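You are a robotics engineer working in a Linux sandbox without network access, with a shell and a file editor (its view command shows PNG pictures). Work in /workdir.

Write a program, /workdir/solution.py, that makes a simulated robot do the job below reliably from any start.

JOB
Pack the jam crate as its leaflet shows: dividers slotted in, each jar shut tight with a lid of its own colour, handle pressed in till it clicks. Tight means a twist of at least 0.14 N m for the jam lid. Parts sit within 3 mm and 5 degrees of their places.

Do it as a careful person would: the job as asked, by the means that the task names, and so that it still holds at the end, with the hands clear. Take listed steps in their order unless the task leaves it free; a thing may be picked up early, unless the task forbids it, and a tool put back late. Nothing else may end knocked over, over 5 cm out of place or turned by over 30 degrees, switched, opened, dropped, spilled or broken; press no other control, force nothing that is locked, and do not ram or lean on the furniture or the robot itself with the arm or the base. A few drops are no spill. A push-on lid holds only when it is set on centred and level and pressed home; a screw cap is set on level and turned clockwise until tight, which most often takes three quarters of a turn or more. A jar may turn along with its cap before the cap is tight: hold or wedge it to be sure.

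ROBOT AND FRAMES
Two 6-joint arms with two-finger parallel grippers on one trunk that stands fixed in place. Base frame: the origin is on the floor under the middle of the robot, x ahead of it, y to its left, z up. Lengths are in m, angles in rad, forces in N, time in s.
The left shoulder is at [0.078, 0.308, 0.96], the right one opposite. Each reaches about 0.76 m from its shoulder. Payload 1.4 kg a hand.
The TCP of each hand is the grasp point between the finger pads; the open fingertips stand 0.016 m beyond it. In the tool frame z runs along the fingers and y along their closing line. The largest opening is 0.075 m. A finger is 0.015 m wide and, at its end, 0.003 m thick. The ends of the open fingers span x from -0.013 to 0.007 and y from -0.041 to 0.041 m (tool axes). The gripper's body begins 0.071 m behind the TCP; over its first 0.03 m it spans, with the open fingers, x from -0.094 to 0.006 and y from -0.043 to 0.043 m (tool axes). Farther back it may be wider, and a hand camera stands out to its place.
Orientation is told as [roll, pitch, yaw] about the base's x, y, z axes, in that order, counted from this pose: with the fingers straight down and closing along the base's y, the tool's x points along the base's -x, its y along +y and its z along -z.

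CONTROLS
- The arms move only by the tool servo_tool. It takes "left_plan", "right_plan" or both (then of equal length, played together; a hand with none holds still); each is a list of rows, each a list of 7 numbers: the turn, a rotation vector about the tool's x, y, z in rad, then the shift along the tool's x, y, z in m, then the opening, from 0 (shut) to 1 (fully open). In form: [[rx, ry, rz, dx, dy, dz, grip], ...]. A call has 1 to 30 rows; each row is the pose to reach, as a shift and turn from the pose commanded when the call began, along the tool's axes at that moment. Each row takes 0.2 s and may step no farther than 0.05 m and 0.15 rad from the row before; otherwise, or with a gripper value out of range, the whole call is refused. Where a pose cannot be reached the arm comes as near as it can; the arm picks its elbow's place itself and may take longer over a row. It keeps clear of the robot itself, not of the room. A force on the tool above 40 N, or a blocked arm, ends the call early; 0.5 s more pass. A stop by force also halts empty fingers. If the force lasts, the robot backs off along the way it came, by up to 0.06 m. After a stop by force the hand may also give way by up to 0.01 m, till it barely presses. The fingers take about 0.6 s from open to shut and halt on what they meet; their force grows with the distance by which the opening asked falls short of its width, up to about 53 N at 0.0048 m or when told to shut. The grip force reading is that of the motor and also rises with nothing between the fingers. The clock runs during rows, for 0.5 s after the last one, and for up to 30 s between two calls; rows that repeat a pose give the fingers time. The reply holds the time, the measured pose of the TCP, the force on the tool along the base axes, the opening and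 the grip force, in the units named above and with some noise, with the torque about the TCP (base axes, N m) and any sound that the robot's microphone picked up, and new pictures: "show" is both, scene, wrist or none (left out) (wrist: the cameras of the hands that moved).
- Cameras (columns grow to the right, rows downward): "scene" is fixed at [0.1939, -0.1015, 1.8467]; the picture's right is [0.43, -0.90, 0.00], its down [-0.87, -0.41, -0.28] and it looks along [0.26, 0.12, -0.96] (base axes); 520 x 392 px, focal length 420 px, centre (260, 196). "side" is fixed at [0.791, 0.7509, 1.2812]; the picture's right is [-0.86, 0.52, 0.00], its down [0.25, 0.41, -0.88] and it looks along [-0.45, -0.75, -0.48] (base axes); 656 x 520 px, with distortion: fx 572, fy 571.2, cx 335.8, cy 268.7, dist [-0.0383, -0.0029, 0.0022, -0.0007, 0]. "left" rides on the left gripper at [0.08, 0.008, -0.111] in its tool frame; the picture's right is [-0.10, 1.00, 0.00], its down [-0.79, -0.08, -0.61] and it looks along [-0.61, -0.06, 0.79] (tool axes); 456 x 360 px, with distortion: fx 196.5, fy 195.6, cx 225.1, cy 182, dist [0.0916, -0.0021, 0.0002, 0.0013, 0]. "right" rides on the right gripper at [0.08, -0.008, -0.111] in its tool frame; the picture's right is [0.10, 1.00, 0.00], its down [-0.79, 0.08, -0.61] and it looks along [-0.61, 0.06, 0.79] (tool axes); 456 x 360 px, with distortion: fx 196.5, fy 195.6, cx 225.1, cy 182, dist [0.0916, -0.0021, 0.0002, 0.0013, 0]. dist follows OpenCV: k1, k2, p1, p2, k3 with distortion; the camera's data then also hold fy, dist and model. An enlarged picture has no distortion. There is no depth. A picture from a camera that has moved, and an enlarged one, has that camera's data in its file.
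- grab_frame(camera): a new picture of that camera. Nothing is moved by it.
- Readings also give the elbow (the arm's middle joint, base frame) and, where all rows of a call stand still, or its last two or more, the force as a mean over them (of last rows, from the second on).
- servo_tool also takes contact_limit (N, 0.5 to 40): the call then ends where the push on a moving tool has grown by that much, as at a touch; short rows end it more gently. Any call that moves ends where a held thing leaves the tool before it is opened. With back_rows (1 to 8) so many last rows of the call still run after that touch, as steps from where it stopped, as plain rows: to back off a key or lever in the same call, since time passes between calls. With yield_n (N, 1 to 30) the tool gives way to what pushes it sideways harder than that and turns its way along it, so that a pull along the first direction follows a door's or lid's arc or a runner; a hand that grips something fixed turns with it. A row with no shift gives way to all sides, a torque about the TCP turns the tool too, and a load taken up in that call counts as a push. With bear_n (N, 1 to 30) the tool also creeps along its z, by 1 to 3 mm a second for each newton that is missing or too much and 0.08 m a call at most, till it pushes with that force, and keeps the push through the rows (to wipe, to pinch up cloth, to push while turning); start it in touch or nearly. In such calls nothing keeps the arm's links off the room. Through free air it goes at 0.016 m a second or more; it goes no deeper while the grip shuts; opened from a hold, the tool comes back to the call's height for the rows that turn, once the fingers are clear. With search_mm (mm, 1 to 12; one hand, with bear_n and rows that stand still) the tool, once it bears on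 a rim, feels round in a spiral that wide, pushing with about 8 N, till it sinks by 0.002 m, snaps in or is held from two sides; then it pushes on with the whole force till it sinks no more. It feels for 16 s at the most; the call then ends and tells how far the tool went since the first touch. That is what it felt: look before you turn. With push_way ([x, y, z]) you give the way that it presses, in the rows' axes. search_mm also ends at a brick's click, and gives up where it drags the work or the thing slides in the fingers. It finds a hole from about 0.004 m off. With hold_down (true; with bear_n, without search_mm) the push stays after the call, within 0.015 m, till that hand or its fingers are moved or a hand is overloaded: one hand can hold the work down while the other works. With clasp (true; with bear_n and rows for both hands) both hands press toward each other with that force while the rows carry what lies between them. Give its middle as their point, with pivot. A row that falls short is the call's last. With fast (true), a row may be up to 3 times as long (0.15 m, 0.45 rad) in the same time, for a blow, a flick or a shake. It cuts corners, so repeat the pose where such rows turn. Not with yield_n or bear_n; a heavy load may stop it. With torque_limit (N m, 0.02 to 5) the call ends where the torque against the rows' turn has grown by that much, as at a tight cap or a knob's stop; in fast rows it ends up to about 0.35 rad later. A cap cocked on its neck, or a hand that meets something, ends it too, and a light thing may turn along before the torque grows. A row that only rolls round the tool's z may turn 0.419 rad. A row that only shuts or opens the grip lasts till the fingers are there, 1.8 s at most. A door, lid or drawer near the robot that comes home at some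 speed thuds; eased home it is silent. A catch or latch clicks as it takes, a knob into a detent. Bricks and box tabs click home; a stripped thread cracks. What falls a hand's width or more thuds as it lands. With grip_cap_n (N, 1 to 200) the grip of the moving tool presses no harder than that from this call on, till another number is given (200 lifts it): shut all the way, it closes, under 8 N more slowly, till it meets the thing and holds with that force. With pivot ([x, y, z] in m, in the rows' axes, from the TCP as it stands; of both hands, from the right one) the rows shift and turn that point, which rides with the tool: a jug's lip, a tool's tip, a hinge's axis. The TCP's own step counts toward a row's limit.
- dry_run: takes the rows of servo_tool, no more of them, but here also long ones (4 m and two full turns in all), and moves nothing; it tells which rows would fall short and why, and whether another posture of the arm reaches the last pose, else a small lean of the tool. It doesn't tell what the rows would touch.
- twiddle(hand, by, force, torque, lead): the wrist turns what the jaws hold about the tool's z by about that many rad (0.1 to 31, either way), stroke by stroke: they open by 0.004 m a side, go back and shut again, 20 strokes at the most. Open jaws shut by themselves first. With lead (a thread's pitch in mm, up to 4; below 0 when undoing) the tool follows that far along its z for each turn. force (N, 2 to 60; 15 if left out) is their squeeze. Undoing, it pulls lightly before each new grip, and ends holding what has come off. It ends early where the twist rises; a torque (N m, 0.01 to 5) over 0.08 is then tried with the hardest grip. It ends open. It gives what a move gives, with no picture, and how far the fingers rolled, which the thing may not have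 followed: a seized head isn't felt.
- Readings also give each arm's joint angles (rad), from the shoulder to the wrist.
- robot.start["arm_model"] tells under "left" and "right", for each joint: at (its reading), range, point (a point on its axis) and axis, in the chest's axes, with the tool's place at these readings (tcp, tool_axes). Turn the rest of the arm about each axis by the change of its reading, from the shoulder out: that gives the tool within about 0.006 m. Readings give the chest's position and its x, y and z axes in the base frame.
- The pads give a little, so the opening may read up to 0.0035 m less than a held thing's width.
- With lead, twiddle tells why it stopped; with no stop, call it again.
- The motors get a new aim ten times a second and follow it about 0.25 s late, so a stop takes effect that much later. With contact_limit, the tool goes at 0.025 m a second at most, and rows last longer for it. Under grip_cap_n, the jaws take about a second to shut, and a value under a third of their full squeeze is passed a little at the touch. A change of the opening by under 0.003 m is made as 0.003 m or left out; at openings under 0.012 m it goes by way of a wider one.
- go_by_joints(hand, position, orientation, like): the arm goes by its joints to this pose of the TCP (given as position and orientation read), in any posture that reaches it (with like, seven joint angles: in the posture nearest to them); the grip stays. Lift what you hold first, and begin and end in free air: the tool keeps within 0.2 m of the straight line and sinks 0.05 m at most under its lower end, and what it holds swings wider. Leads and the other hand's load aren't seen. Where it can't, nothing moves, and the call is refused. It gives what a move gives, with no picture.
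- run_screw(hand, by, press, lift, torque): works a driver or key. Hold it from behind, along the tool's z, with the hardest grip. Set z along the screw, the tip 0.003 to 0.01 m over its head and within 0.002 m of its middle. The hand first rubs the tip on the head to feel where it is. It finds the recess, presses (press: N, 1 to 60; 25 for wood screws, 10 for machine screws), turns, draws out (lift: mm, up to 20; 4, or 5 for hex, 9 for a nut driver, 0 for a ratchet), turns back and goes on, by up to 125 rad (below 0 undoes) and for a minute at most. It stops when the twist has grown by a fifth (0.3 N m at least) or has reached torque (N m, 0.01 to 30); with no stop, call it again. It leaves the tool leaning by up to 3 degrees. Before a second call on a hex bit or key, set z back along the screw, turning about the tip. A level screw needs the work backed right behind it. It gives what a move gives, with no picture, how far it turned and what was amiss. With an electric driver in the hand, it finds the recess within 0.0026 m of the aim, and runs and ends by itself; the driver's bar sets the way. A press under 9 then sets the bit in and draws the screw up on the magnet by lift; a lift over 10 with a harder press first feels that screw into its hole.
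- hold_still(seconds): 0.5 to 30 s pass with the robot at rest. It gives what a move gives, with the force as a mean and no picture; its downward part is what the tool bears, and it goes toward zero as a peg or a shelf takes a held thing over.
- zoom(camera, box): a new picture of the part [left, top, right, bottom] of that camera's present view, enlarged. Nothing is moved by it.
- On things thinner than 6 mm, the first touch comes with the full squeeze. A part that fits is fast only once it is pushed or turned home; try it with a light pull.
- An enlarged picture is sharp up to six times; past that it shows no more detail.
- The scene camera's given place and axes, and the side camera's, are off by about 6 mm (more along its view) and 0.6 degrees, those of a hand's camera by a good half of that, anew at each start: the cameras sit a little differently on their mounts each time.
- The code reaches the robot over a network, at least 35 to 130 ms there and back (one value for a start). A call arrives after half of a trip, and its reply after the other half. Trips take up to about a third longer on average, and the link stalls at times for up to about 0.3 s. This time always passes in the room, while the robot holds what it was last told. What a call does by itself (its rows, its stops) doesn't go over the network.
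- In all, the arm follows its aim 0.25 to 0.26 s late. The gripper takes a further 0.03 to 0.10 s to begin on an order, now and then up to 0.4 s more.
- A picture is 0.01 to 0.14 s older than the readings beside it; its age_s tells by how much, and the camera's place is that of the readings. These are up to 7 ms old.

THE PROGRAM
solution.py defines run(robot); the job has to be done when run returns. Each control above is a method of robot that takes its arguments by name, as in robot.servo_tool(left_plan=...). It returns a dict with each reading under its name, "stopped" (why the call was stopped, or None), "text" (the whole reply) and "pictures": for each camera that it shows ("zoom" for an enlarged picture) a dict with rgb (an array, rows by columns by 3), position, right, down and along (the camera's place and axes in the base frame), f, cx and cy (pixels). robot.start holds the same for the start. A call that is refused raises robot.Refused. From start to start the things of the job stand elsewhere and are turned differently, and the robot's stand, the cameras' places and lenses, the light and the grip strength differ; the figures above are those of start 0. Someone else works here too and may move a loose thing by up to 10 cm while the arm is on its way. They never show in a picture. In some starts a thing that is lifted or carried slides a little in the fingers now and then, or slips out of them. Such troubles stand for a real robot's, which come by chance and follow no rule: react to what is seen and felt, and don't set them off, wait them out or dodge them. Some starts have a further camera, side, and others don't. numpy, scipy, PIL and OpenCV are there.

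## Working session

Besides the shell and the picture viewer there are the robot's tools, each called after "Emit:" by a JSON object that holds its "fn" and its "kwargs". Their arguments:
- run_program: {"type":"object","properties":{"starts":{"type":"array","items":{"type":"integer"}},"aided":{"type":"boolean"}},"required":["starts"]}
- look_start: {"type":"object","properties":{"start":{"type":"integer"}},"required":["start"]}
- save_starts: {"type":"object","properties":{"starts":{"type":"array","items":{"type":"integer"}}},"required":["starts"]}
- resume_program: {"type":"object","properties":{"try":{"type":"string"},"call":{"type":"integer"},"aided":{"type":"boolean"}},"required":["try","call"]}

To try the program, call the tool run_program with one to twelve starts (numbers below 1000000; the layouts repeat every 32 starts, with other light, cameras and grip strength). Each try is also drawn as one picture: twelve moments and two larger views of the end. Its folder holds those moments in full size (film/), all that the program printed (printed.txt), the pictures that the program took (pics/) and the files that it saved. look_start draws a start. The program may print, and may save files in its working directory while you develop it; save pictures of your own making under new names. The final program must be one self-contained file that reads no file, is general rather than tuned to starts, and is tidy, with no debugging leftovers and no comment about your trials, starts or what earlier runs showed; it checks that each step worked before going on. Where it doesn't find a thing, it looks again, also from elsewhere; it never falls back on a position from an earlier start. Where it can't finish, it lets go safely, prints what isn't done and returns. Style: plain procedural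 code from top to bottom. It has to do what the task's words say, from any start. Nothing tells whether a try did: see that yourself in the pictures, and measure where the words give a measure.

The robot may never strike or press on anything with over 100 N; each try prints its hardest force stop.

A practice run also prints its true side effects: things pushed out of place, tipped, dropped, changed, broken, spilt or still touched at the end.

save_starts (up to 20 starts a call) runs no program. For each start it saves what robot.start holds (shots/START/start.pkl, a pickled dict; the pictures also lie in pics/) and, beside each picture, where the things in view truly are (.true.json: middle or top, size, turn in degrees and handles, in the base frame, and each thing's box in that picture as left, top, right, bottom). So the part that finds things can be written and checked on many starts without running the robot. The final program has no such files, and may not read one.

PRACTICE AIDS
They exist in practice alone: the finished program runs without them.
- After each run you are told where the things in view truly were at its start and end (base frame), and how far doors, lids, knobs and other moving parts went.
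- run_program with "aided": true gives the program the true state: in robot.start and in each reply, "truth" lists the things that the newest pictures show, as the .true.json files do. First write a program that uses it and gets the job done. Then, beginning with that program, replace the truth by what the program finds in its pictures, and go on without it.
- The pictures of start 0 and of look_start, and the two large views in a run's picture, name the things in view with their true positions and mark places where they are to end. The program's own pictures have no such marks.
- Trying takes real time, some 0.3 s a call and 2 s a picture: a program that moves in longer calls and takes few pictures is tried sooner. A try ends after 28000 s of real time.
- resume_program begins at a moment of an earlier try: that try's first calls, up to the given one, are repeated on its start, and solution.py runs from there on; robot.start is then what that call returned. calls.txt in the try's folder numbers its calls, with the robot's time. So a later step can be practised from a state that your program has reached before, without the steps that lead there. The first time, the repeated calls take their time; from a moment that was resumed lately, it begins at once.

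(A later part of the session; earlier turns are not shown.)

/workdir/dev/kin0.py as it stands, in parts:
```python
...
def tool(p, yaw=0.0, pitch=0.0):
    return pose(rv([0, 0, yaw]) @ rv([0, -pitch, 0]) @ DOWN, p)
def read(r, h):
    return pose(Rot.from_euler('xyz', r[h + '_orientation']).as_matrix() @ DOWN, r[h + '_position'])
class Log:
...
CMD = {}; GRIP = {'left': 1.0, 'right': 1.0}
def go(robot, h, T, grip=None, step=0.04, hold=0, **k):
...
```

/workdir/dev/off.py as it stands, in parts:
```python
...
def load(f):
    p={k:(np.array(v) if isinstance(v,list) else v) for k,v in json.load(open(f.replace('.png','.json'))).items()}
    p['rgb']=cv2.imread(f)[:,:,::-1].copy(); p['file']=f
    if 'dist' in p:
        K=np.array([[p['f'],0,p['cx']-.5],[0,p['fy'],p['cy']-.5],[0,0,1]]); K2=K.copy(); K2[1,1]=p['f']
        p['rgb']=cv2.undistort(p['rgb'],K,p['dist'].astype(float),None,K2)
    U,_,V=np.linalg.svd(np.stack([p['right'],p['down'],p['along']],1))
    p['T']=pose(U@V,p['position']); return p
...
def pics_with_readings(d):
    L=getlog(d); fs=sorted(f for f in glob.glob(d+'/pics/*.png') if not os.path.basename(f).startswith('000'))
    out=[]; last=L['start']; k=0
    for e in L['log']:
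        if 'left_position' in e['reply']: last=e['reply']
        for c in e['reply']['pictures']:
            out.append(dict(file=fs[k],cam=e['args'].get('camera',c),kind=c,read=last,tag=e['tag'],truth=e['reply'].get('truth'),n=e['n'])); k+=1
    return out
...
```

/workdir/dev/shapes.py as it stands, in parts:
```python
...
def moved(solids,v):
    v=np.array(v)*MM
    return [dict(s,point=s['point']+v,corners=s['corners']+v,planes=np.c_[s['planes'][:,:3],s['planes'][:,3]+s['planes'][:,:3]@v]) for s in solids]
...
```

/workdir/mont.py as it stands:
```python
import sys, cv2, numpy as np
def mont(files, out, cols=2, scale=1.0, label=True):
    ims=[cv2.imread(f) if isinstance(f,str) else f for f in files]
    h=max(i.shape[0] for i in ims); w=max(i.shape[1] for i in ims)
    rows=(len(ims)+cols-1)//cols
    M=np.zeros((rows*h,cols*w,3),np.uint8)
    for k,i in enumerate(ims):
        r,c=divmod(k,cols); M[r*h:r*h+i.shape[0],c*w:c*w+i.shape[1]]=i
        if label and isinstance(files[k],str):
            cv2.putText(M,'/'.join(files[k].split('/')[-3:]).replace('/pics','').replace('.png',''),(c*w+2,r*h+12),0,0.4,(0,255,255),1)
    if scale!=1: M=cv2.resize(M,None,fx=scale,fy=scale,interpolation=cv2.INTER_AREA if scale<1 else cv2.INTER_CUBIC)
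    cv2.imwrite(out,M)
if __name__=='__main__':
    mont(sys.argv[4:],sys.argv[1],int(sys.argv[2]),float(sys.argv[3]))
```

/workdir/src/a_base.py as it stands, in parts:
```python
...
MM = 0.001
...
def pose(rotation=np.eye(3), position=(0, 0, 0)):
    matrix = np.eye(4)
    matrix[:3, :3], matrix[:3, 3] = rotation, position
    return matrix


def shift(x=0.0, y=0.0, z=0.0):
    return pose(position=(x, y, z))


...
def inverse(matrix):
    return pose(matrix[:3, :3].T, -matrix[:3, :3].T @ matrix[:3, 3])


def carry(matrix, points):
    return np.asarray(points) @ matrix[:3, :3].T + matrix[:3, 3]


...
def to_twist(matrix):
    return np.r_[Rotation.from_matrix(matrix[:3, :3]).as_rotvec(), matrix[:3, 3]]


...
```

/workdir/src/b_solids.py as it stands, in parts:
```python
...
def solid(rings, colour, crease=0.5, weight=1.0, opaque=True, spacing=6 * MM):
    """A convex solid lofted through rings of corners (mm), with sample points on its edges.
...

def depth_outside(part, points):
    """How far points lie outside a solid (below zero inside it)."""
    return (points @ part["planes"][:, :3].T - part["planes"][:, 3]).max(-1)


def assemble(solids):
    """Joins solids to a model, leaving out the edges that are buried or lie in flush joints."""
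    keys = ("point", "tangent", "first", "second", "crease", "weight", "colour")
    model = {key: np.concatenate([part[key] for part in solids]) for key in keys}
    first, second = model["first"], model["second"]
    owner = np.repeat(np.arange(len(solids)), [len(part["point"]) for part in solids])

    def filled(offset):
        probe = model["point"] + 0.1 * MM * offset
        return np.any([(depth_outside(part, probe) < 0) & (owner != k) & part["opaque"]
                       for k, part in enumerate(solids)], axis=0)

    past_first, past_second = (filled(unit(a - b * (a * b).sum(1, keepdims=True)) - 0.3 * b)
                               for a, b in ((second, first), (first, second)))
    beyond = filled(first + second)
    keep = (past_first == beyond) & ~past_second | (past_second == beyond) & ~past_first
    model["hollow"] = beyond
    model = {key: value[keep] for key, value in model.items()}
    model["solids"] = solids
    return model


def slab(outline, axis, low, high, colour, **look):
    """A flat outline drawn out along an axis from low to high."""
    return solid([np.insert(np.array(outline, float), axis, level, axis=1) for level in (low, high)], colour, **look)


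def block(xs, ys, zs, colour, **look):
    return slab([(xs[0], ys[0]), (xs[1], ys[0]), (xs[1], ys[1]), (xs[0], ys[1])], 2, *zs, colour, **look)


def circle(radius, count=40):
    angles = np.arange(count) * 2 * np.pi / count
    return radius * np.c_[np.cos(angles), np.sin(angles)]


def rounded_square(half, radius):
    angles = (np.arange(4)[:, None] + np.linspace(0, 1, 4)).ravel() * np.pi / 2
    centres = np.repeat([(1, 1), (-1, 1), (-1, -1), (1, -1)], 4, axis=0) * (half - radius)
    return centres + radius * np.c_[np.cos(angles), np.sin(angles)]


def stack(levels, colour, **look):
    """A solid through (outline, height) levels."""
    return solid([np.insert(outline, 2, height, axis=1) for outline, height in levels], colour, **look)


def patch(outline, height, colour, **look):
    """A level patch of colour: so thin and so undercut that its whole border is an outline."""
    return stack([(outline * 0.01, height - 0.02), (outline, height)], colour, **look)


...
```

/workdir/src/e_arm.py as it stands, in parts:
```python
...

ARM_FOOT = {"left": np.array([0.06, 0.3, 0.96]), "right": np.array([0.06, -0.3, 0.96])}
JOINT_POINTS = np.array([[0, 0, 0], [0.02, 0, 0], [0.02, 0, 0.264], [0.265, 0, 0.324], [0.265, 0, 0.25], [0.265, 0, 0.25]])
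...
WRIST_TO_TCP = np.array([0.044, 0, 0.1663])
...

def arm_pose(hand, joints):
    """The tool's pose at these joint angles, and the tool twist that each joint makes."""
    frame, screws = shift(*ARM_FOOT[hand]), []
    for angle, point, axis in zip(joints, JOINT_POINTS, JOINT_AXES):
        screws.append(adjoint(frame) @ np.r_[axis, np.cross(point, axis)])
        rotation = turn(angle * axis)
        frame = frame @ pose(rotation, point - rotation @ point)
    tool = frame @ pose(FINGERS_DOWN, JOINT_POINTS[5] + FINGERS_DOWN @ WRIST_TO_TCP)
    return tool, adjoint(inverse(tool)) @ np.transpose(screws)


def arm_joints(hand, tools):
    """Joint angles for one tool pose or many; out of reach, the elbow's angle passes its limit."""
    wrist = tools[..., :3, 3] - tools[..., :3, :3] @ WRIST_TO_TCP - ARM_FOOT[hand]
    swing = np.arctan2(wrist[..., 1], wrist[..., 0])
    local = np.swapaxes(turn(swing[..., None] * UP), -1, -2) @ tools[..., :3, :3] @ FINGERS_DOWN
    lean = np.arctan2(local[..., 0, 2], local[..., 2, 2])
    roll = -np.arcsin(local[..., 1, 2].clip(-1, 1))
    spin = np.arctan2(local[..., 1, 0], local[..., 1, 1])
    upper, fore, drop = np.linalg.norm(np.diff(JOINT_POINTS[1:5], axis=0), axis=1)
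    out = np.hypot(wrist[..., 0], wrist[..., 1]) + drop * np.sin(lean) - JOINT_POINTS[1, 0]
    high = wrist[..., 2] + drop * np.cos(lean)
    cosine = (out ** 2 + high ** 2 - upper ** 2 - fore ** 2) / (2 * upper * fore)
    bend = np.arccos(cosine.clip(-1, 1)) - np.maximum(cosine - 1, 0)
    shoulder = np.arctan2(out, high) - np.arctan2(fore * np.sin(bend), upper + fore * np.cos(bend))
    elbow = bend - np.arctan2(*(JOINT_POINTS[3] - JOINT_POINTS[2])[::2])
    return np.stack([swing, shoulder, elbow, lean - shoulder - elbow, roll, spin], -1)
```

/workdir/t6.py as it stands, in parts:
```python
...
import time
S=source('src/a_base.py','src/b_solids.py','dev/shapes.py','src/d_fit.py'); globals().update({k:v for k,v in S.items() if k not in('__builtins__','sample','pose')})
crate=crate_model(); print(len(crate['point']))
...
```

```bash
cd /workdir; python3 - <<'E'
import pickle,numpy as np,glob
np.set_printoptions(precision=1,suppress=True,linewidth=200)
o=pickle.load(open(sorted(glob.glob('runs/*/out.pkl'))[-1],'rb'))
for i,(tag,c,q,t,f,m) in enumerate(o):
    if tag=='arr': q0=c
    if tag=='pre' or (i>50 and tag=='ramp' and i%3): continue
    print(tag,round((c-q0)[0]*1000),((c-q)*1000*[1,1,-1,1,1,1]),np.array(f),m[2])
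E
```

```text
arr 0 [ 4.8  2.4 -0.9 -5.3 -0.2 -0.8] [-2.4 -1.2 -0.7] -0.04
hold 0 [ 4.3  4.5  1.8 -2.7 -0.1 -0.3] [-2.7 -0.7  0. ] -0.02
ramp -20 [ -0.3 -13.1  -7.3  -8.   -3.9  -6.4] [-3.  -0.9 -2. ] 0.0
ramp -16 [ 0.9 -2.6  4.6  0.4 -0.   0.3] [2.9 0.6 1. ] 0.02
ramp -14 [ 1.  -1.4  6.5  3.1  1.   2.3] [1.6 0.2 0.4] 0.03
ramp -12 [ 1.5 -1.6 -1.7 -3.9  1.3 -1. ] [-1.6 -1.1 -0.9] -0.02
ramp -10 [ 1.3 -0.1  2.4  1.7  1.   0.2] [-6.8 -4.9 -2. ] 0.08
ramp -8 [3.6 1.8 2.7 2.1 1.3 0.1] [-0.6 -1.3 -0.9] 0.05
ramp -6 [4.2 3.4 4.5 4.2 2.9 0.6] [-1.1 -0.6  0. ] 0.0
ramp -4 [ 3.1  1.5  1.6  2.3  2.  -0.2] [-2.8 -1.8 -0.3] 0.03
ramp -2 [ 2.5  1.8 -1.9 -0.6  4.5  3.3] [ 0.9 -0.7 -0.5] 0.01
ramp 0 [ 3.   2.4 -2.6 -0.9  4.5  2. ] [-0.7 -0.8 -0.5] 0.0
ramp 2 [1.6 5.7 0.6 1.  4.3 3.4] [ 0.5  0.4 -0.1] 0.02
ramp 4 [ 2.   3.7 -1.9  0.5  3.6  3. ] [ 0.1 -0.4  0.1] 0.03
ramp 6 [ 2.6  3.9 -2.8 -0.8  3.8  5.4] [-1.1 -2.1  0. ] -0.04
ramp 8 [ 2.2  7.3 -0.9  1.8  4.3  5.9] [7.3 3.1 1.6] -0.06
ramp 10 [3.1 7.3 1.1 3.5 2.  0.3] [-1.2 -1.1  0.6] -0.01
ramp 12 [2.5 9.2 3.6 6.2 4.5 3.8] [-1.1 -0.3  0.5] 0.02
ramp 14 [ 3.8 11.3  9.3 10.6  2.1  4.6] [ 0.1 -0.4  0.2] -0.02
ramp 16 [-0.8  5.1  0.   1.6  6.3  6.1] [-7.5 -5.1 -2.5] 0.0
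ramp 18 [1.9 7.7 2.6 4.4 2.5 5.5] [-3.5 -1.5  0. ] -0.05
ramp 20 [ 3.3  5.  -1.3 -0.9  4.5  3.3] [-8.7 -4.7 -2.5] -0.08
ramp 16 [ 0.7  2.2 -4.  -2.8 -0.4 -0.1] [ 0.5 -0.4  0.5] -0.05
ramp 12 [ -0.8  -3.7 -10.4  -9.3  -3.4  -0.8] [0.5 0.8 0.2] 0.01
ramp 8 [-2.1 -3.1 -1.5 -2.8 -6.1 -3.5] [3.7 2.5 1.5] 0.03
ramp 4 [-1.2 -9.6 -9.1 -9.8 -6.3 -1.7] [ 0.8 -1.1 -0.7] 0.02
ramp 0 [ 0.1 -4.2  0.7  1.7 -7.1 -3.9] [8.7 5.8 1. ] 0.03
ramp -4 [-1.5 -5.3 -3.1 -3.8 -3.8 -3.6] [ 2.1  0.7 -0.8] 0.07
ramp -8 [-3.1 -6.5 -3.  -2.5 -5.1 -5. ] [9.2 5.9 0.6] 0.04
ramp -12 [-3.2 -8.5 -4.3 -5.7 -4.3 -3.2] [-0.8 -0.4 -0.1] 0.02
ramp -16 [-2.  -2.6  4.1  2.9 -5.3 -3.6] [8.4 4.1 2.2] -0.01
ramp -20 [-1.8 -6.   2.2 -0.6 -3.1 -3.9] [-0.7  0.2 -0.7] 0.0
hold -20 [-0.6 -5.5 42.3 -0.  -5.5 -5. ] [ 0.3  0.6 -0.6] 0.03
dither 0 [-2.1 -3.5 -7.4 -3.8  5.5  4.9] [-2.1 -0.4 -0.8] 0.01
dither2 0 [-1.1  1.  -1.3 -0.4  0.8 -3.7] [1.9 0.2 0.2] 0.04
dither 0 [ 0.7  2.8  1.7  0.9 -2.4  2.2] [ 0.3  0.1 -0.7] 0.03
dither2 0 [-2.3 -1.1 -0.1  1.1  2.4  1.2] [-1.4 -0.7 -0.4] 0.02
dither 0 [-1.  -2.4 -4.5 -5.1  1.   2.8] [-1.2 -0.3 -0.3] 0.02
dither2 0 [-2.1 -1.7 -2.2 -0.5  2.3  1. ] [-0.2 -0.6 -0.4] -0.01
arr 0 [-4.9  5.   9.8  5.8  0.4  6.9] [-0.9  0.2 -0.9] -0.03
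hold 0 [-4.6  4.6  9.4  5.7  0.3  6.6] [-0.5  0.5  0.1] -0.04
ramp -20 [ -2.4 -11.   -4.4  -4.7  -7.8   0.4] [1.4 1.2 1.9] -0.04
ramp -16 [ 1.1 -3.5  3.   3.4 -6.  -0.2] [-2.5  1.2  0.9] -0.07
ramp -14 [ 0.5 -0.5  5.1  4.4 -4.   2.4] [ 1.6 -0.2  0.6] 0.02
ramp -12 [ 1.5  0.4  6.4  4.8 -3.2  1.5] [-3.  -1.2 -0.9] -0.04
ramp -10 [ 2.5  4.3 10.4  9.  -0.2  3.4] [-0.4 -1.2  0.2] 0.0
ramp -4 [0.4 3.4 0.9 2.5 5.6 5.6] [-2.4  0.  -0.9] 0.01
ramp 2 [3.  3.9 1.6 5.7 4.1 3. ] [ 5.4 -0.9  2.1] 0.05
ramp 8 [-0.7  5.6  4.7  6.1  4.8  4.7] [-2.1 -0.6 -0.9] 0.0
ramp 14 [ 4.9  9.1 10.2  9.   2.6  4.1] [-2.8  0.2 -0.4] -0.05
ramp 20 [4.2 6.9 9.3 8.2 3.3 1.8] [-2.5 -0.5  0.1] -0.02
ramp 8 [-1.6 -1.3  2.7 -0.1 -1.5 -4.4] [-1.1  2.2  1. ] -0.07
ramp -4 [ 1.7  1.   7.5  3.5 -6.  -4.7] [1.9 0.6 0.5] 0.01
ramp -16 [-2.6 -0.6  5.1  2.5 -1.2 -3.4] [3.  0.  0.8] 0.03
hold -20 [-1.1 -4.3 41.1 -1.9 -5.1 -5.9] [ 0.8 -0.3  0.9] 0.01
dither 0 [ 2.9  3.5  7.7  7.2 -0.  -0.9] [-1.1  0.7  0.3] 0.01
dither2 0 [ 4.7  2.7  5.3  3.6 -0.1 -2.7] [-1.  -0.3 -1. ] 0.04
dither 0 [ 3.6  3.9  6.4  3.5 -4.3 -5.6] [ 0.3  0.8 -1.1] -0.05
dither2 0 [ 1.6  1.7  4.4  4.6 -5.1 -1.6] [-1.4 -0.7  0.2] 0.02
dither 0 [ 0.9  0.8  4.   5.2 -0.  -0.9] [ 1.6  0.  -0.3] -0.03
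dither2 0 [-1.5  2.1  6.5  6.4  0.1  1.5] [ 0.  -0.2 -1.9] 0.0
```

```bash
cd /workdir; cat > dev/e5.py <<'E'
def run(robot):
    robot = Log(robot); h='right'; out=[]; rng=np.random.default_rng(1)
    CMD[h] = read(robot.start, h)
    def goq(qs,**k):
        Ts=[arm_pose(h,q)[0] for q in qs]
        r=robot.servo_tool(right_plan=[[*map(float,to_twist(inverse(CMD[h])@T)),1.0] for T in Ts],**k); CMD[h]=Ts[-1]
        return read(r,h)
    go(robot,h,tool([0.35,-0.3,0.98],0,0.2))
    for trial in range(5):
        T=tool([rng.uniform(.42,.52),rng.uniform(-.15,-.05),0.9],rng.uniform(-.3,1.2),rng.uniform(.25,.5)); q0=arm_joints(h,T)
        up=arm_joints(h,shift(z=.015)@T)-q0
        for S in ('naive','dither','dither2','kick','kickslow','drop'):
            go(robot,h,shift(*rng.normal(size=2)*.01,.03)@T); r=go(robot,h,T); now=read(r,h); c=q0.copy(); es=[now]
            for it in range(4):
                e=q0-arm_joints(h,now)
                if S=='naive': c=c+e; qs=[c]
                if S=='dither':
                    if it: c=c+e*.7
                    qs=[c+.025*np.array([1,1,-1,1,1,1])*(1-i/12)*(-1)**i for i in range(1,13)]
                if S=='dither2':
                    if it: c=c+e*.7
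                    qs=[c+.016*np.array([1,1,-1,1,1,1])*(1-i/12)*(-1)**(i//2) for i in range(12)]+[c]
                if S in('kick','kickslow'):
                    if it: c=c+e
                    k=np.where(abs(up)>.02,up,np.sign(up+1e-9)*.02); k[[0,4,5]]=.015
                    qs=[c+k*a for a in ((1,1,0) if S=='kick' else (1,1,.75,.5,.25,0))]
                if S=='drop':
                    c=c+e; qs=[c+up*a for a in (1,1,.5,0)]
                now=goq(qs); es.append(now)
            out.append((S,T,es))
    pickle.dump(out,open('out.pkl','wb'))
E
cat dev/kin0.py src/a_base.py src/e_arm.py dev/e5.py > solution.py
cat > t12.py <<'E'
from dev.off import *
np.set_printoptions(precision=2)
R={}
for f in sorted(glob.glob('runs/%s*/out.pkl'%sys.argv[1])):
    for S,T,es in pickle.load(open(f,'rb')):
        R.setdefault(S,[]).append([np.r_[(E[:3,3]-T[:3,3])*1000,np.degrees(Rot.from_matrix(E[:3,:3]@T[:3,:3].T).as_rotvec())] for E in es])
for S,a in R.items():
    a=np.array(a); print(S); print(np.sqrt((a**2).mean(0)), 'best lateral',np.sort(np.linalg.norm(a[:,:,:2],axis=2).min(1)))
E
```

```text
(no output)
```

Emit:
{"fn": "run_program", "kwargs": {"starts": [4,9]}}

```text
start 4: the program ran to its end; ended at 288 s after 181 calls; force stops 0; side effects: none; picture: runs/008_start4/film.png
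truly, at the start (base frame, m): jam crate middle [0.461, -0.09, 0.76], turned -89.0 degrees; short divider middle [0.454, -0.245, 0.763], turned 5.0 degrees; short divider middle [0.458, -0.285, 0.763], turned 5.0 degrees; long divider middle [0.461, -0.325, 0.763], turned 5.0 degrees; strawberry jam jar middle [0.347, 0.103, 0.773], turned -99.0 degrees; strawberry jam jar middle [0.512, 0.195, 0.773], turned 84.0 degrees; apricot jam jar middle [0.348, 0.024, 0.773], turned 19.0 degrees; apricot jam jar middle [0.312, 0.21, 0.773], turned -170.0 degrees; damson jam jar middle [0.491, 0.115, 0.773], turned -86.0 degrees; damson jam jar middle [0.423, 0.197, 0.773], turned -3.0 degrees; jam lid middle [0.273, 0.067, 0.747], turned 46.0 degrees; jam lid middle [0.285, -0.356, 0.747], turned -107.0 degrees; jam lid middle [0.577, -0.17, 0.747], turned 99.0 degrees; jam lid middle [0.573, -0.061, 0.747], turned 150.0 degrees; jam lid middle [0.334, -0.149, 0.747], turned 115.0 degrees; jam lid middle [0.312, -0.083, 0.747], turned -179.0 degrees
truly, at the end (base frame, m): jam crate middle [0.461, -0.09, 0.76], turned -89.0 degrees; short divider middle [0.454, -0.245, 0.763], turned 5.0 degrees; short divider middle [0.458, -0.285, 0.763], turned 5.0 degrees; long divider middle [0.461, -0.325, 0.763], turned 5.0 degrees; strawberry jam jar middle [0.347, 0.103, 0.773], turned -99.0 degrees; strawberry jam jar middle [0.512, 0.195, 0.773], turned 84.0 degrees; apricot jam jar middle [0.348, 0.024, 0.773], turned 19.0 degrees; apricot jam jar middle [0.312, 0.21, 0.773], turned -170.0 degrees; damson jam jar middle [0.491, 0.115, 0.773], turned -86.0 degrees; damson jam jar middle [0.423, 0.197, 0.773], turned -3.0 degrees; jam lid middle [0.273, 0.067, 0.747],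 turned 46.0 degrees; jam lid middle [0.285, -0.356, 0.747], turned -107.0 degrees; jam lid middle [0.577, -0.17, 0.747], turned 99.0 degrees; jam lid middle [0.573, -0.061, 0.747], turned 150.0 degrees; jam lid middle [0.334, -0.149, 0.747], turned 115.0 degrees; jam lid middle [0.312, -0.083, 0.747], turned -179.0 degrees

start 9: the program ran to its end; ended at 288 s after 181 calls; force stops 0; side effects: none; picture: runs/008_start9/film.png
truly, at the start (base frame, m): jam crate middle [0.515, -0.08, 0.76], turned -90.0 degrees; short divider middle [0.53, -0.228, 0.763], turned 1.0 degrees; short divider middle [0.531, -0.268, 0.763], turned 1.0 degrees; long divider middle [0.532, -0.308, 0.763], turned 1.0 degrees; strawberry jam jar middle [0.319, 0.202, 0.773], turned 112.0 degrees; strawberry jam jar middle [0.505, 0.209, 0.773], turned -57.0 degrees; apricot jam jar middle [0.481, 0.104, 0.773], turned 24.0 degrees; apricot jam jar middle [0.415, 0.22, 0.773], turned -137.0 degrees; damson jam jar middle [0.562, 0.072, 0.773], turned 23.0 degrees; damson jam jar middle [0.348, 0.107, 0.773], turned 167.0 degrees; jam lid middle [0.409, -0.104, 0.747], turned -79.0 degrees; jam lid middle [0.366, -0.387, 0.747], turned -149.0 degrees; jam lid middle [0.334, 0.013, 0.747], turned -39.0 degrees; jam lid middle [0.356, -0.22, 0.747], turned -31.0 degrees; jam lid middle [0.338, -0.291, 0.747], turned -140.0 degrees; jam lid middle [0.337, -0.105, 0.747], turned -120.0 degrees
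truly, at the end (base frame, m): jam crate middle [0.515, -0.08, 0.76], turned -90.0 degrees; short divider middle [0.53, -0.228, 0.763], turned 1.0 degrees; short divider middle [0.531, -0.268, 0.763], turned 1.0 degrees; long divider middle [0.532, -0.308, 0.763], turned 1.0 degrees; strawberry jam jar middle [0.319, 0.202, 0.773], turned 112.0 degrees; strawberry jam jar middle [0.505, 0.209, 0.773], turned -57.0 degrees; apricot jam jar middle [0.481, 0.104, 0.773], turned 24.0 degrees; apricot jam jar middle [0.415, 0.22, 0.773], turned -137.0 degrees; damson jam jar middle [0.562, 0.072, 0.773], turned 23.0 degrees; damson jam jar middle [0.348, 0.107, 0.773], turned 167.0 degrees; jam lid middle [0.409, -0.104, 0.747], turned -79.0 degrees; jam lid middle [0.366, -0.387, 0.747], turned -149.0 degrees; jam lid middle [0.334, 0.013, 0.747], turned -39.0 degrees; jam lid middle [0.356, -0.22, 0.747], turned -31.0 degrees; jam lid middle [0.338, -0.291, 0.747], turned -140.0 degrees; jam lid middle [0.337, -0.105, 0.747], turned -120.0 degrees
```

```bash
cd /workdir; python3 t12.py 008
```

```text
naive
[[1.53 1.75 3.69 0.22 0.51 0.15]
 [0.67 0.72 1.3  0.15 0.21 0.16]
 [0.55 0.91 1.55 0.09 0.2  0.13]
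 [1.09 1.01 1.53 0.2  0.26 0.16]
 [1.05 0.86 1.96 0.11 0.27 0.16]] best lateral [0.24 0.31 0.38 0.44 0.53 0.55 0.58 0.71 1.22 1.24]
dither
[[2.7  2.52 5.19 0.41 0.75 0.15]
 [0.83 0.62 1.34 0.13 0.15 0.1 ]
 [0.72 0.84 1.14 0.14 0.1  0.11]
 [0.54 0.72 1.61 0.13 0.22 0.09]
 [0.72 0.68 1.16 0.1  0.14 0.08]] best lateral [0.17 0.3  0.33 0.34 0.36 0.44 0.49 0.52 0.87 0.93]
dither2
[[1.43 1.66 3.48 0.29 0.4  0.09]
 [0.95 0.69 1.35 0.13 0.19 0.14]
 [0.71 0.69 1.41 0.1  0.19 0.15]
 [0.77 0.64 1.57 0.13 0.2  0.1 ]
 [0.99 0.8  2.27 0.23 0.32 0.09]] best lateral [0.19 0.27 0.29 0.45 0.45 0.6  0.6  0.65 0.74 1.09]
kick
[[1.12 1.45 2.18 0.22 0.26 0.16]
 [1.83 1.68 3.67 0.26 0.39 0.41]
 [0.93 0.73 1.54 0.16 0.18 0.1 ]
 [0.98 1.06 1.6  0.19 0.22 0.16]
 [1.54 0.92 2.72 0.16 0.23 0.15]] best lateral [0.28 0.32 0.35 0.38 0.59 0.67 0.83 0.93 1.26 1.27]
kickslow
[[1.9  1.34 3.6  0.23 0.51 0.12]
 [2.07 1.24 2.8  0.21 0.42 0.32]
 [1.   0.46 1.25 0.09 0.2  0.16]
 [1.09 0.58 1.14 0.14 0.2  0.22]
 [0.74 0.79 1.15 0.11 0.23 0.2 ]] best lateral [0.2  0.42 0.44 0.47 0.47 0.5  0.63 0.71 0.72 0.85]
drop
[[1.33 1.28 3.14 0.2  0.33 0.17]
 [1.4  0.91 3.39 0.2  0.36 0.13]
 [1.17 0.86 3.1  0.21 0.39 0.14]
 [0.56 0.82 1.89 0.17 0.25 0.12]
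 [0.56 0.92 1.68 0.14 0.23 0.12]] best lateral [0.2  0.27 0.31 0.5  0.59 0.78 0.85 0.87 0.99 1.02]
```

```bash
cd /workdir
python3 - <<'E'
from dev.off import *
fs=[]
for d in sorted(glob.glob('runs/005*')):
    P=[e for e in pics_with_readings(d) if e['tag']=='scene']
    fs+= [P[0]['file'],P[2]['file']]
    print(d,load(P[0]['file'])['f'],load(P[0]['file'])['position'])
mont(fs,'v/a.png',4,0.9)
E
```

```text
runs/005_start1 595.9 [0.2081 0.1331 1.8116]
runs/005_start10 579.3 [ 0.3779 -0.2955  1.7926]
runs/005_start15 724.4 [ 0.7518 -0.1109  1.7463]
runs/005_start5 642.0 [ 0.1622 -0.2377  1.7725]
runs/005_start6 633.8 [ 0.1085 -0.071   1.8107]
runs/005_start7 752.7 [ 0.6448 -0.1253  2.0955]
```

View /workdir/v/a.png

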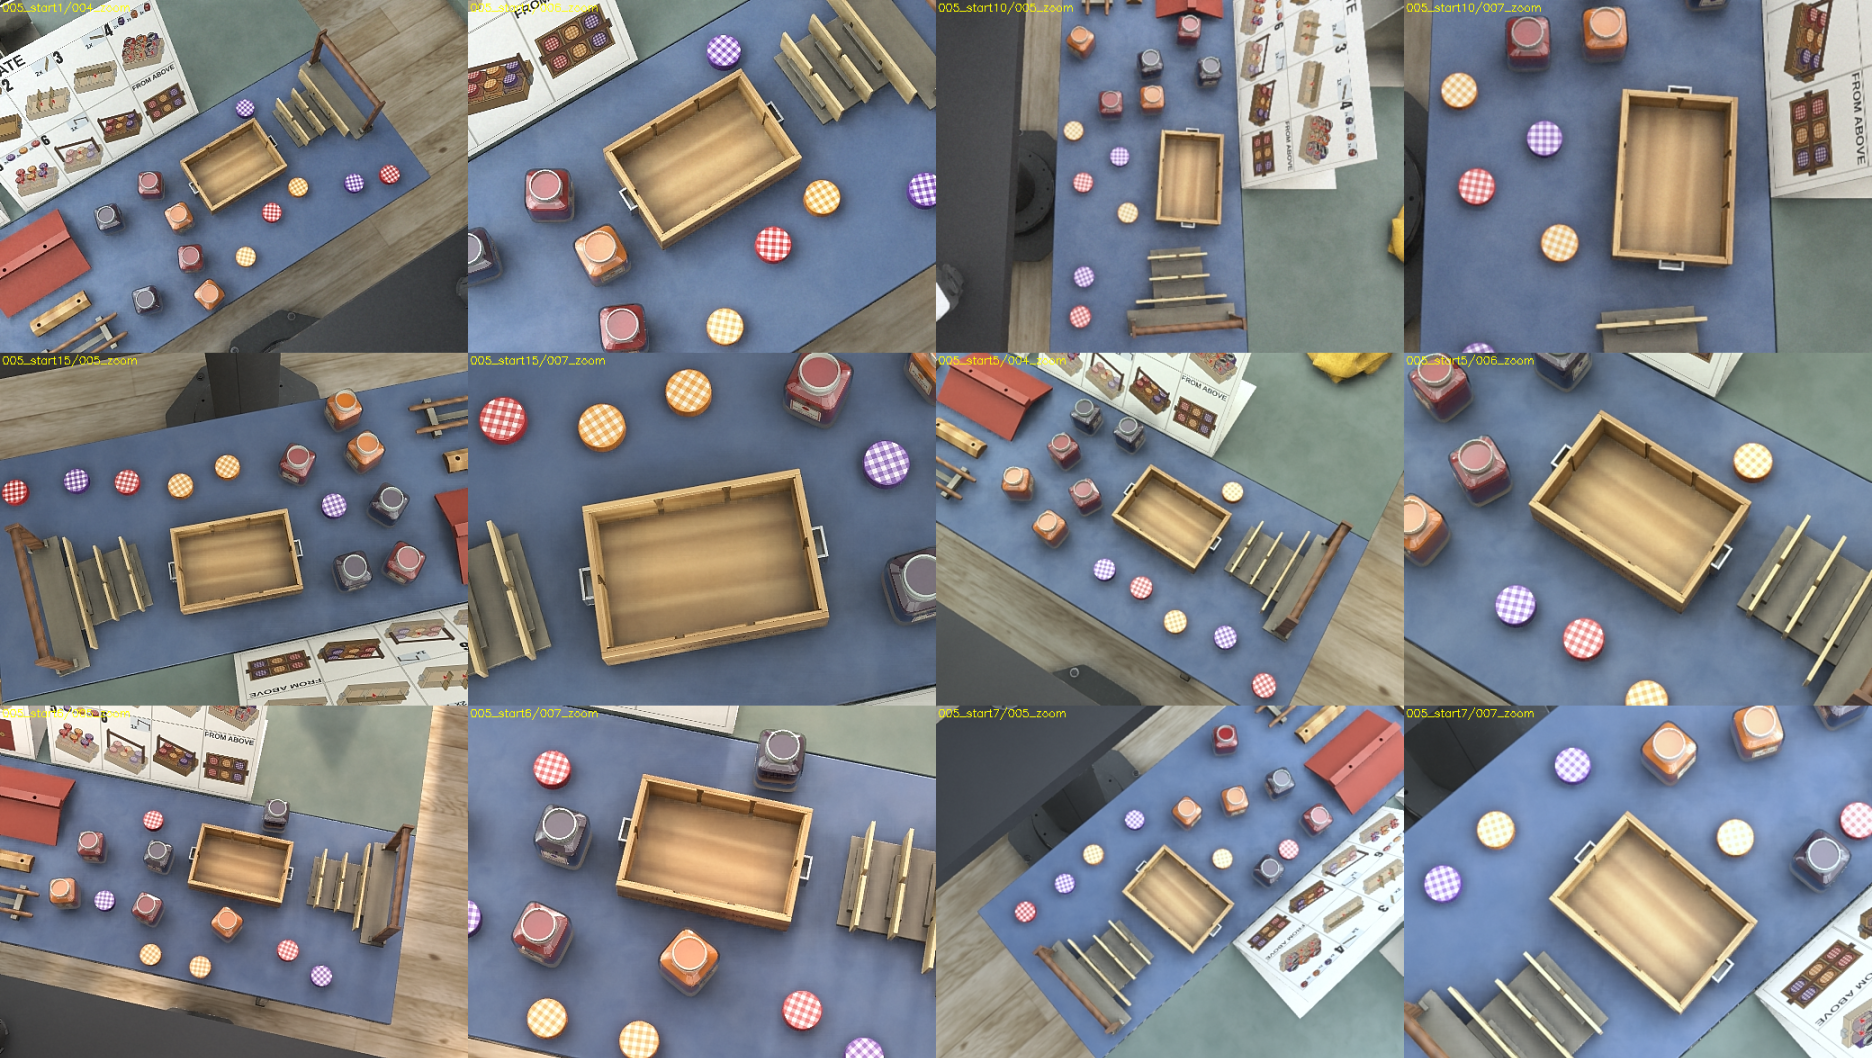

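```bash
cd /workdir; python3 mont.py v/a.png 3 0.85 runs/002_start0/pics/00[7-9]_zoom.png runs/002_start0/pics/01[0-2]_zoom.png
```

```text
(no output)
```

View /workdir/v/a.png

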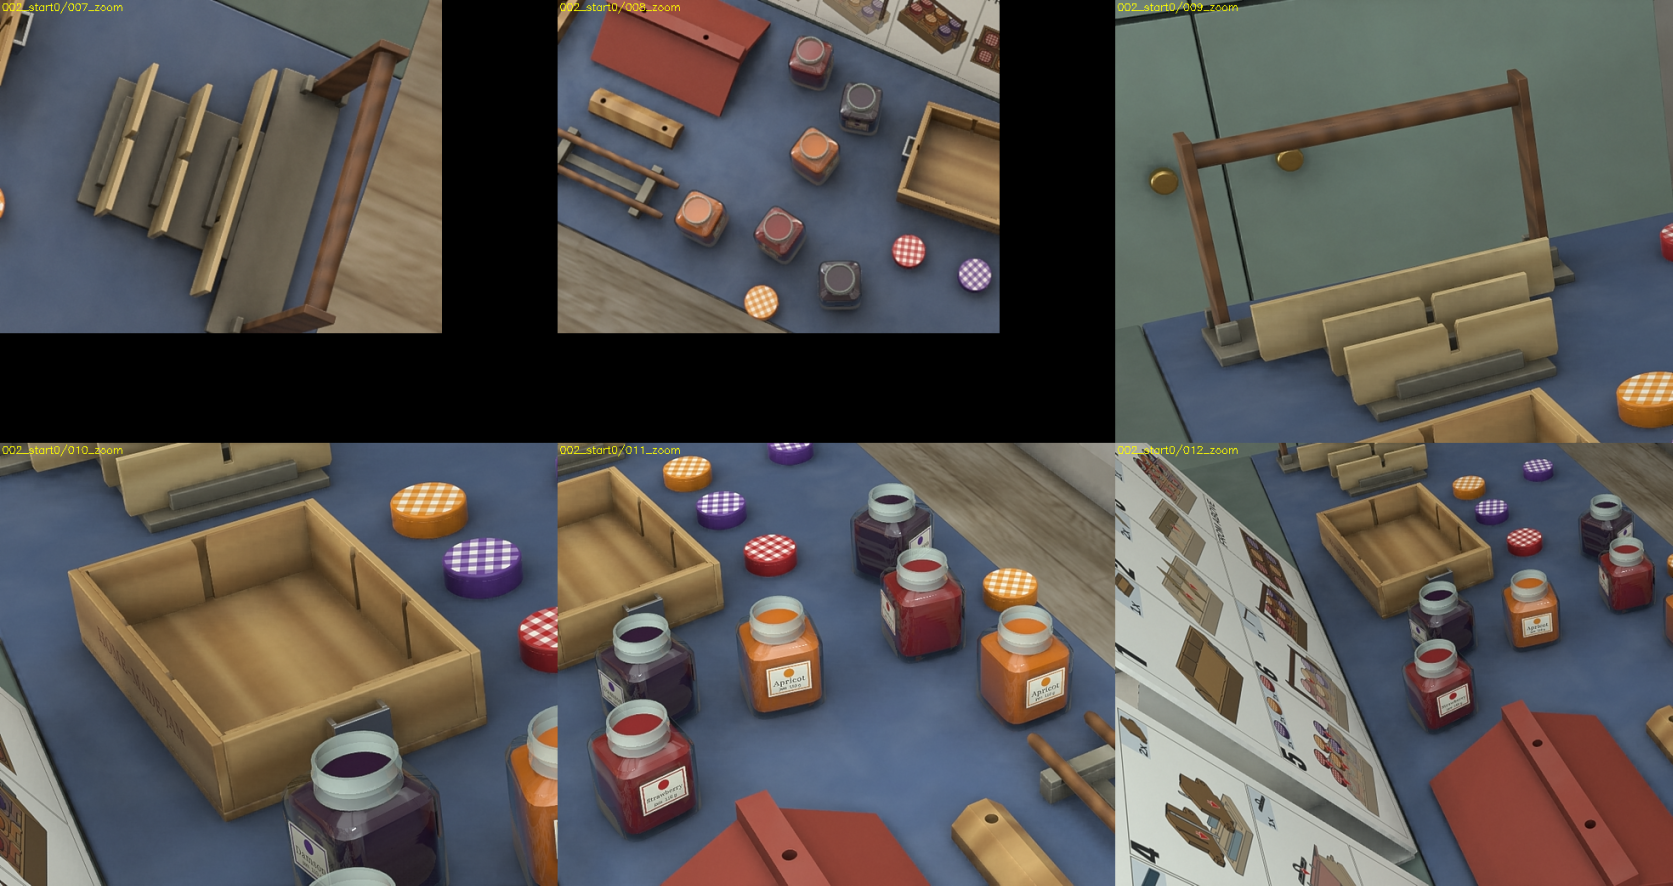

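```bash
cd /workdir; python3 - <<'E'
s=open('src/e_arm.py').read()
s=s.replace("def arm_pose(hand, joints):","def arm_pose(joints):").replace("frame, screws = shift(*ARM_FOOT[hand]), []","frame, screws = np.eye(4), []")
s=s.replace("The tool's pose at these joint angles,","The tool's pose over the arm's foot at these joint angles,")
s=s.replace("def arm_joints(hand, tools):","def arm_joints(tools):").replace(" @ WRIST_TO_TCP - ARM_FOOT[hand]"," @ WRIST_TO_TCP")
s=s.replace("""ARM_FOOT = {"left": np.array([0.06, 0.3, 0.96]), "right": np.array([0.06, -0.3, 0.96])}""","""ARM_FOOT = {"left": shift(0.06, 0.3, 0.96), "right": shift(0.06, -0.3, 0.96)}""")
open('src/e_arm.py','w').write('\n\n'+s)
s=open('src/d_fit.py').read().replace('BLUE','MAT'); open('src/d_fit.py','w').write(s)
s=open('src/b_solids.py').read()
s=s.replace('''def depth_outside(''','''def moved(solids, matrix):
    """Copies of solids at another pose."""
    copies = []
    for part in solids:
        copy = dict(part, point=carry(matrix, part["point"]), corners=carry(matrix, part["corners"]))
        copy.update({key: part[key] @ matrix[:3, :3].T for key in ("tangent", "first", "second")})
        normals = part["planes"][:, :3] @ matrix[:3, :3].T
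        copies.append(dict(copy, planes=np.c_[normals, part["planes"][:, 3] + normals @ matrix[:3, 3]]))
    return copies


def depth_outside(''')
s=s.replace('''    model["solids"] = solids
''','''    model["solids"] = solids
    model["corners"] = np.concatenate([part["corners"] for part in solids])
''')
open('src/b_solids.py','w').write(s)
E
cat > src/c_parts.py <<'E'
# ---------------------------------------------------------------- the parts (models in mm, origin under the middle)

MAT, PINE, BIRCH, WALNUT = (85, 105, 145), (205, 160, 100), (215, 190, 130), (130, 80, 55)
GREY, STEEL, WHITE, BLACK = (125, 120, 100), (200, 200, 200), (240, 240, 240), (25, 25, 27)
JAMS = {"red": (170, 45, 50), "orange": (215, 125, 50), "purple": (75, 55, 75)}
CLOTHS = {"red": (190, 70, 75), "orange": (220, 150, 70), "purple": (125, 85, 160)}
FLOOR_Z, WALL_Z, SOCKET_Z = 4 * MM, 40 * MM, 33.8 * MM
DIVIDER_HEIGHT, JAR_HEIGHT, LID_HEIGHT, BAR_Z = 34 * MM, 66 * MM, 14 * MM, 108.2 * MM
RACK_PLACES = {"short divider 1": shift(0, 80 * MM, 6 * MM), "short divider 2": shift(0, 40 * MM, 6 * MM),
               "long divider": shift(0, 0, 6 * MM), "handle": shift(0, -46 * MM, 6 * MM)}


def crate_solids():
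    solids = [block((-90.6, 90.6), (-62.5, 62.5), (0, 4), PINE)]
    steel = {"colour": STEEL, "crease": 0.3, "weight": 0.5}
    for s in (1, -1):
        solids += [block((-90.6, 90.6), (s * 57.4, s * 62.5), (4, 40), PINE),
                   block((s * 85.6, s * 90.6), (-57.4, 57.4), (4, 40), PINE),
                   block((s * 98.1, s * 100.6), (-13, 13), (12, 33.8), **steel)]
        solids += [block(xs, (s * 55.4, s * 57.4), (4, 40), PINE)
                   for xs in ((-85.6, -30.85), (-26.15, 26.15), (30.85, 85.6))]
        for t in (1, -1):
            solids += [block((s * 83.6, s * 85.6), (t * 2.35, t * 55.4), (4, 40), PINE),
                       block((s * 90.6, s * 98.1), (t * 10.5, t * 13), (12, 33.8), **steel)]
    return solids


def short_divider_solids():
    wing = np.array([(2.45, 0), (53.95, 0), (56.7, 2.75), (56.7, 34), (3.95, 34), (2.45, 31)])
    return [slab(wing * (s, 1), 1, -2, 2, BIRCH) for s in (1, -1)] + [block((-2.45, 2.45), (-2, 2), (0, 16.5), BIRCH)]


def long_divider_solids():
    wing = np.array([(30.95, 0), (82.25, 0), (85, 2.75), (85, 34), (30.95, 34)])
    solids = [block((-26.05, 26.05), (-2, 2), (0, 34), BIRCH)]
    for s in (1, -1):
        solids += [slab(wing * (s, 1), 1, -2, 2, BIRCH), block((s * 26.05, s * 30.95), (-2, 2), (17.5, 34), BIRCH)]
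    return solids


def handle_solids():
    legs = [block((s * 91.6, s * 97.1), (-9.8, 9.8), (0, 120), WALNUT) for s in (1, -1)]
    return legs + [slab(circle(6.9, 24) + (0, BAR_Z / MM), 0, -91.6, 91.6, WALNUT)]


def rack_solids():
    solids = [block((-49.8, 49.8), (-16, 96), (0, 6), GREY), block((-104, 104), (-61.6, -16), (0, 6), GREY)]
    for s in (1, -1):
        solids += [block((-34.8, 34.8), (y + s * 2.3, y + s * 8.3), (6, 16), GREY) for y in (0, 40, 80)]
        solids += [block((x - 5.8, x + 5.8), (s * 10.3 - 46, s * 15.6 - 46), (6, 16.5), GREY) for x in (-94.35, 94.35)]
    return solids


def jar_solids(colour):
    jam, filling, glass = np.array(JAMS[colour]), rounded_square(22.85, 8.5), rounded_square(24.9, 8.9)
    return [stack([(filling * 0.995, 5.8), (filling * 0.995, 45.9)], 0.8 * jam + 0.1 * np.array(MAT), crease=0, weight=0.5),
            patch(filling, 46.2, 1.15 * jam + 15, spacing=3 * MM),
            stack([(glass, 2), (glass, 42)], MAT, crease=0, weight=0.3, opaque=False),
            stack([(glass, 0), (glass, 48), (0.75 * glass, 52)], MAT, crease=0, weight=0, opaque=False),
            stack([(circle(16.9), 52), (circle(16.9), 65.7)], (150, 150, 150), crease=0, weight=0),
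            patch(circle(17), 66, WHITE), patch(circle(15.1), 66.2, 0.5 * jam + 40)]


def lid_solids(colour):
    cloth = np.array(CLOTHS[colour])
    return [stack([(circle(19.85), 0.3), (circle(19.85), 13.2)], 0.7 * cloth ** 2 / cloth.max(), crease=0),
            patch(circle(19.35), 14, 0.7 * cloth + 70, weight=0.7)]


def finger_solids(opening):
    """Both fingers in the tool's frame, their pads that far (m) apart."""
    sections = ((16, 3.1, -7.3, 5.1, 0.45), (-12.1, 7.7, -26.1, 5.8, 0), (-32, 15.9, -44, 6, 0), (-55, 25.4, -94, 6, 0))
    rings = np.array([[(front, inner, z), (front, outer, z), (back, 3, z), (back, inner, z)]
                      for z, outer, back, front, inner in sections]) + (0, opening / MM / 2, 0)
    return [solid(rings[k:k + 2] * (1, s, 1), BLACK, crease=0, weight=weight, spacing=2 * MM)
            for s in (1, -1) for k, weight in enumerate((1, 1, 0))]


def solids_of(name):
    """Names start with the kind of part; those of jars and lids go on with their colour."""
    kind, *rest = name.split()
    if kind in ("jar", "lid"):
        return (jar_solids if kind == "jar" else lid_solids)(rest[0])
    return {"crate": crate_solids, "rack": rack_solids, "handle": handle_solids,
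            "short": short_divider_solids, "long": long_divider_solids}[kind]()
E
sed -i '1i\\n' src/c_parts.py; sed -i '1,2{/^$/d}' src/c_parts.py; head -3 src/c_parts.py
python3 - <<'E'
from dev.off import *
fs=[]
for d in sorted(glob.glob('runs/005*')):
    P=[e for e in pics_with_readings(d) if e['tag']=='jar']
    fs+= [p['file'] for p in P[:2]]
mont(fs,'v/a.png',4,0.9)
E
```

```text
# ---------------------------------------------------------------- the parts (models in mm, origin under the middle)

MAT, PINE, BIRCH, WALNUT = (85, 105, 145), (205, 160, 100), (215, 190, 130), (130, 80, 55)
```

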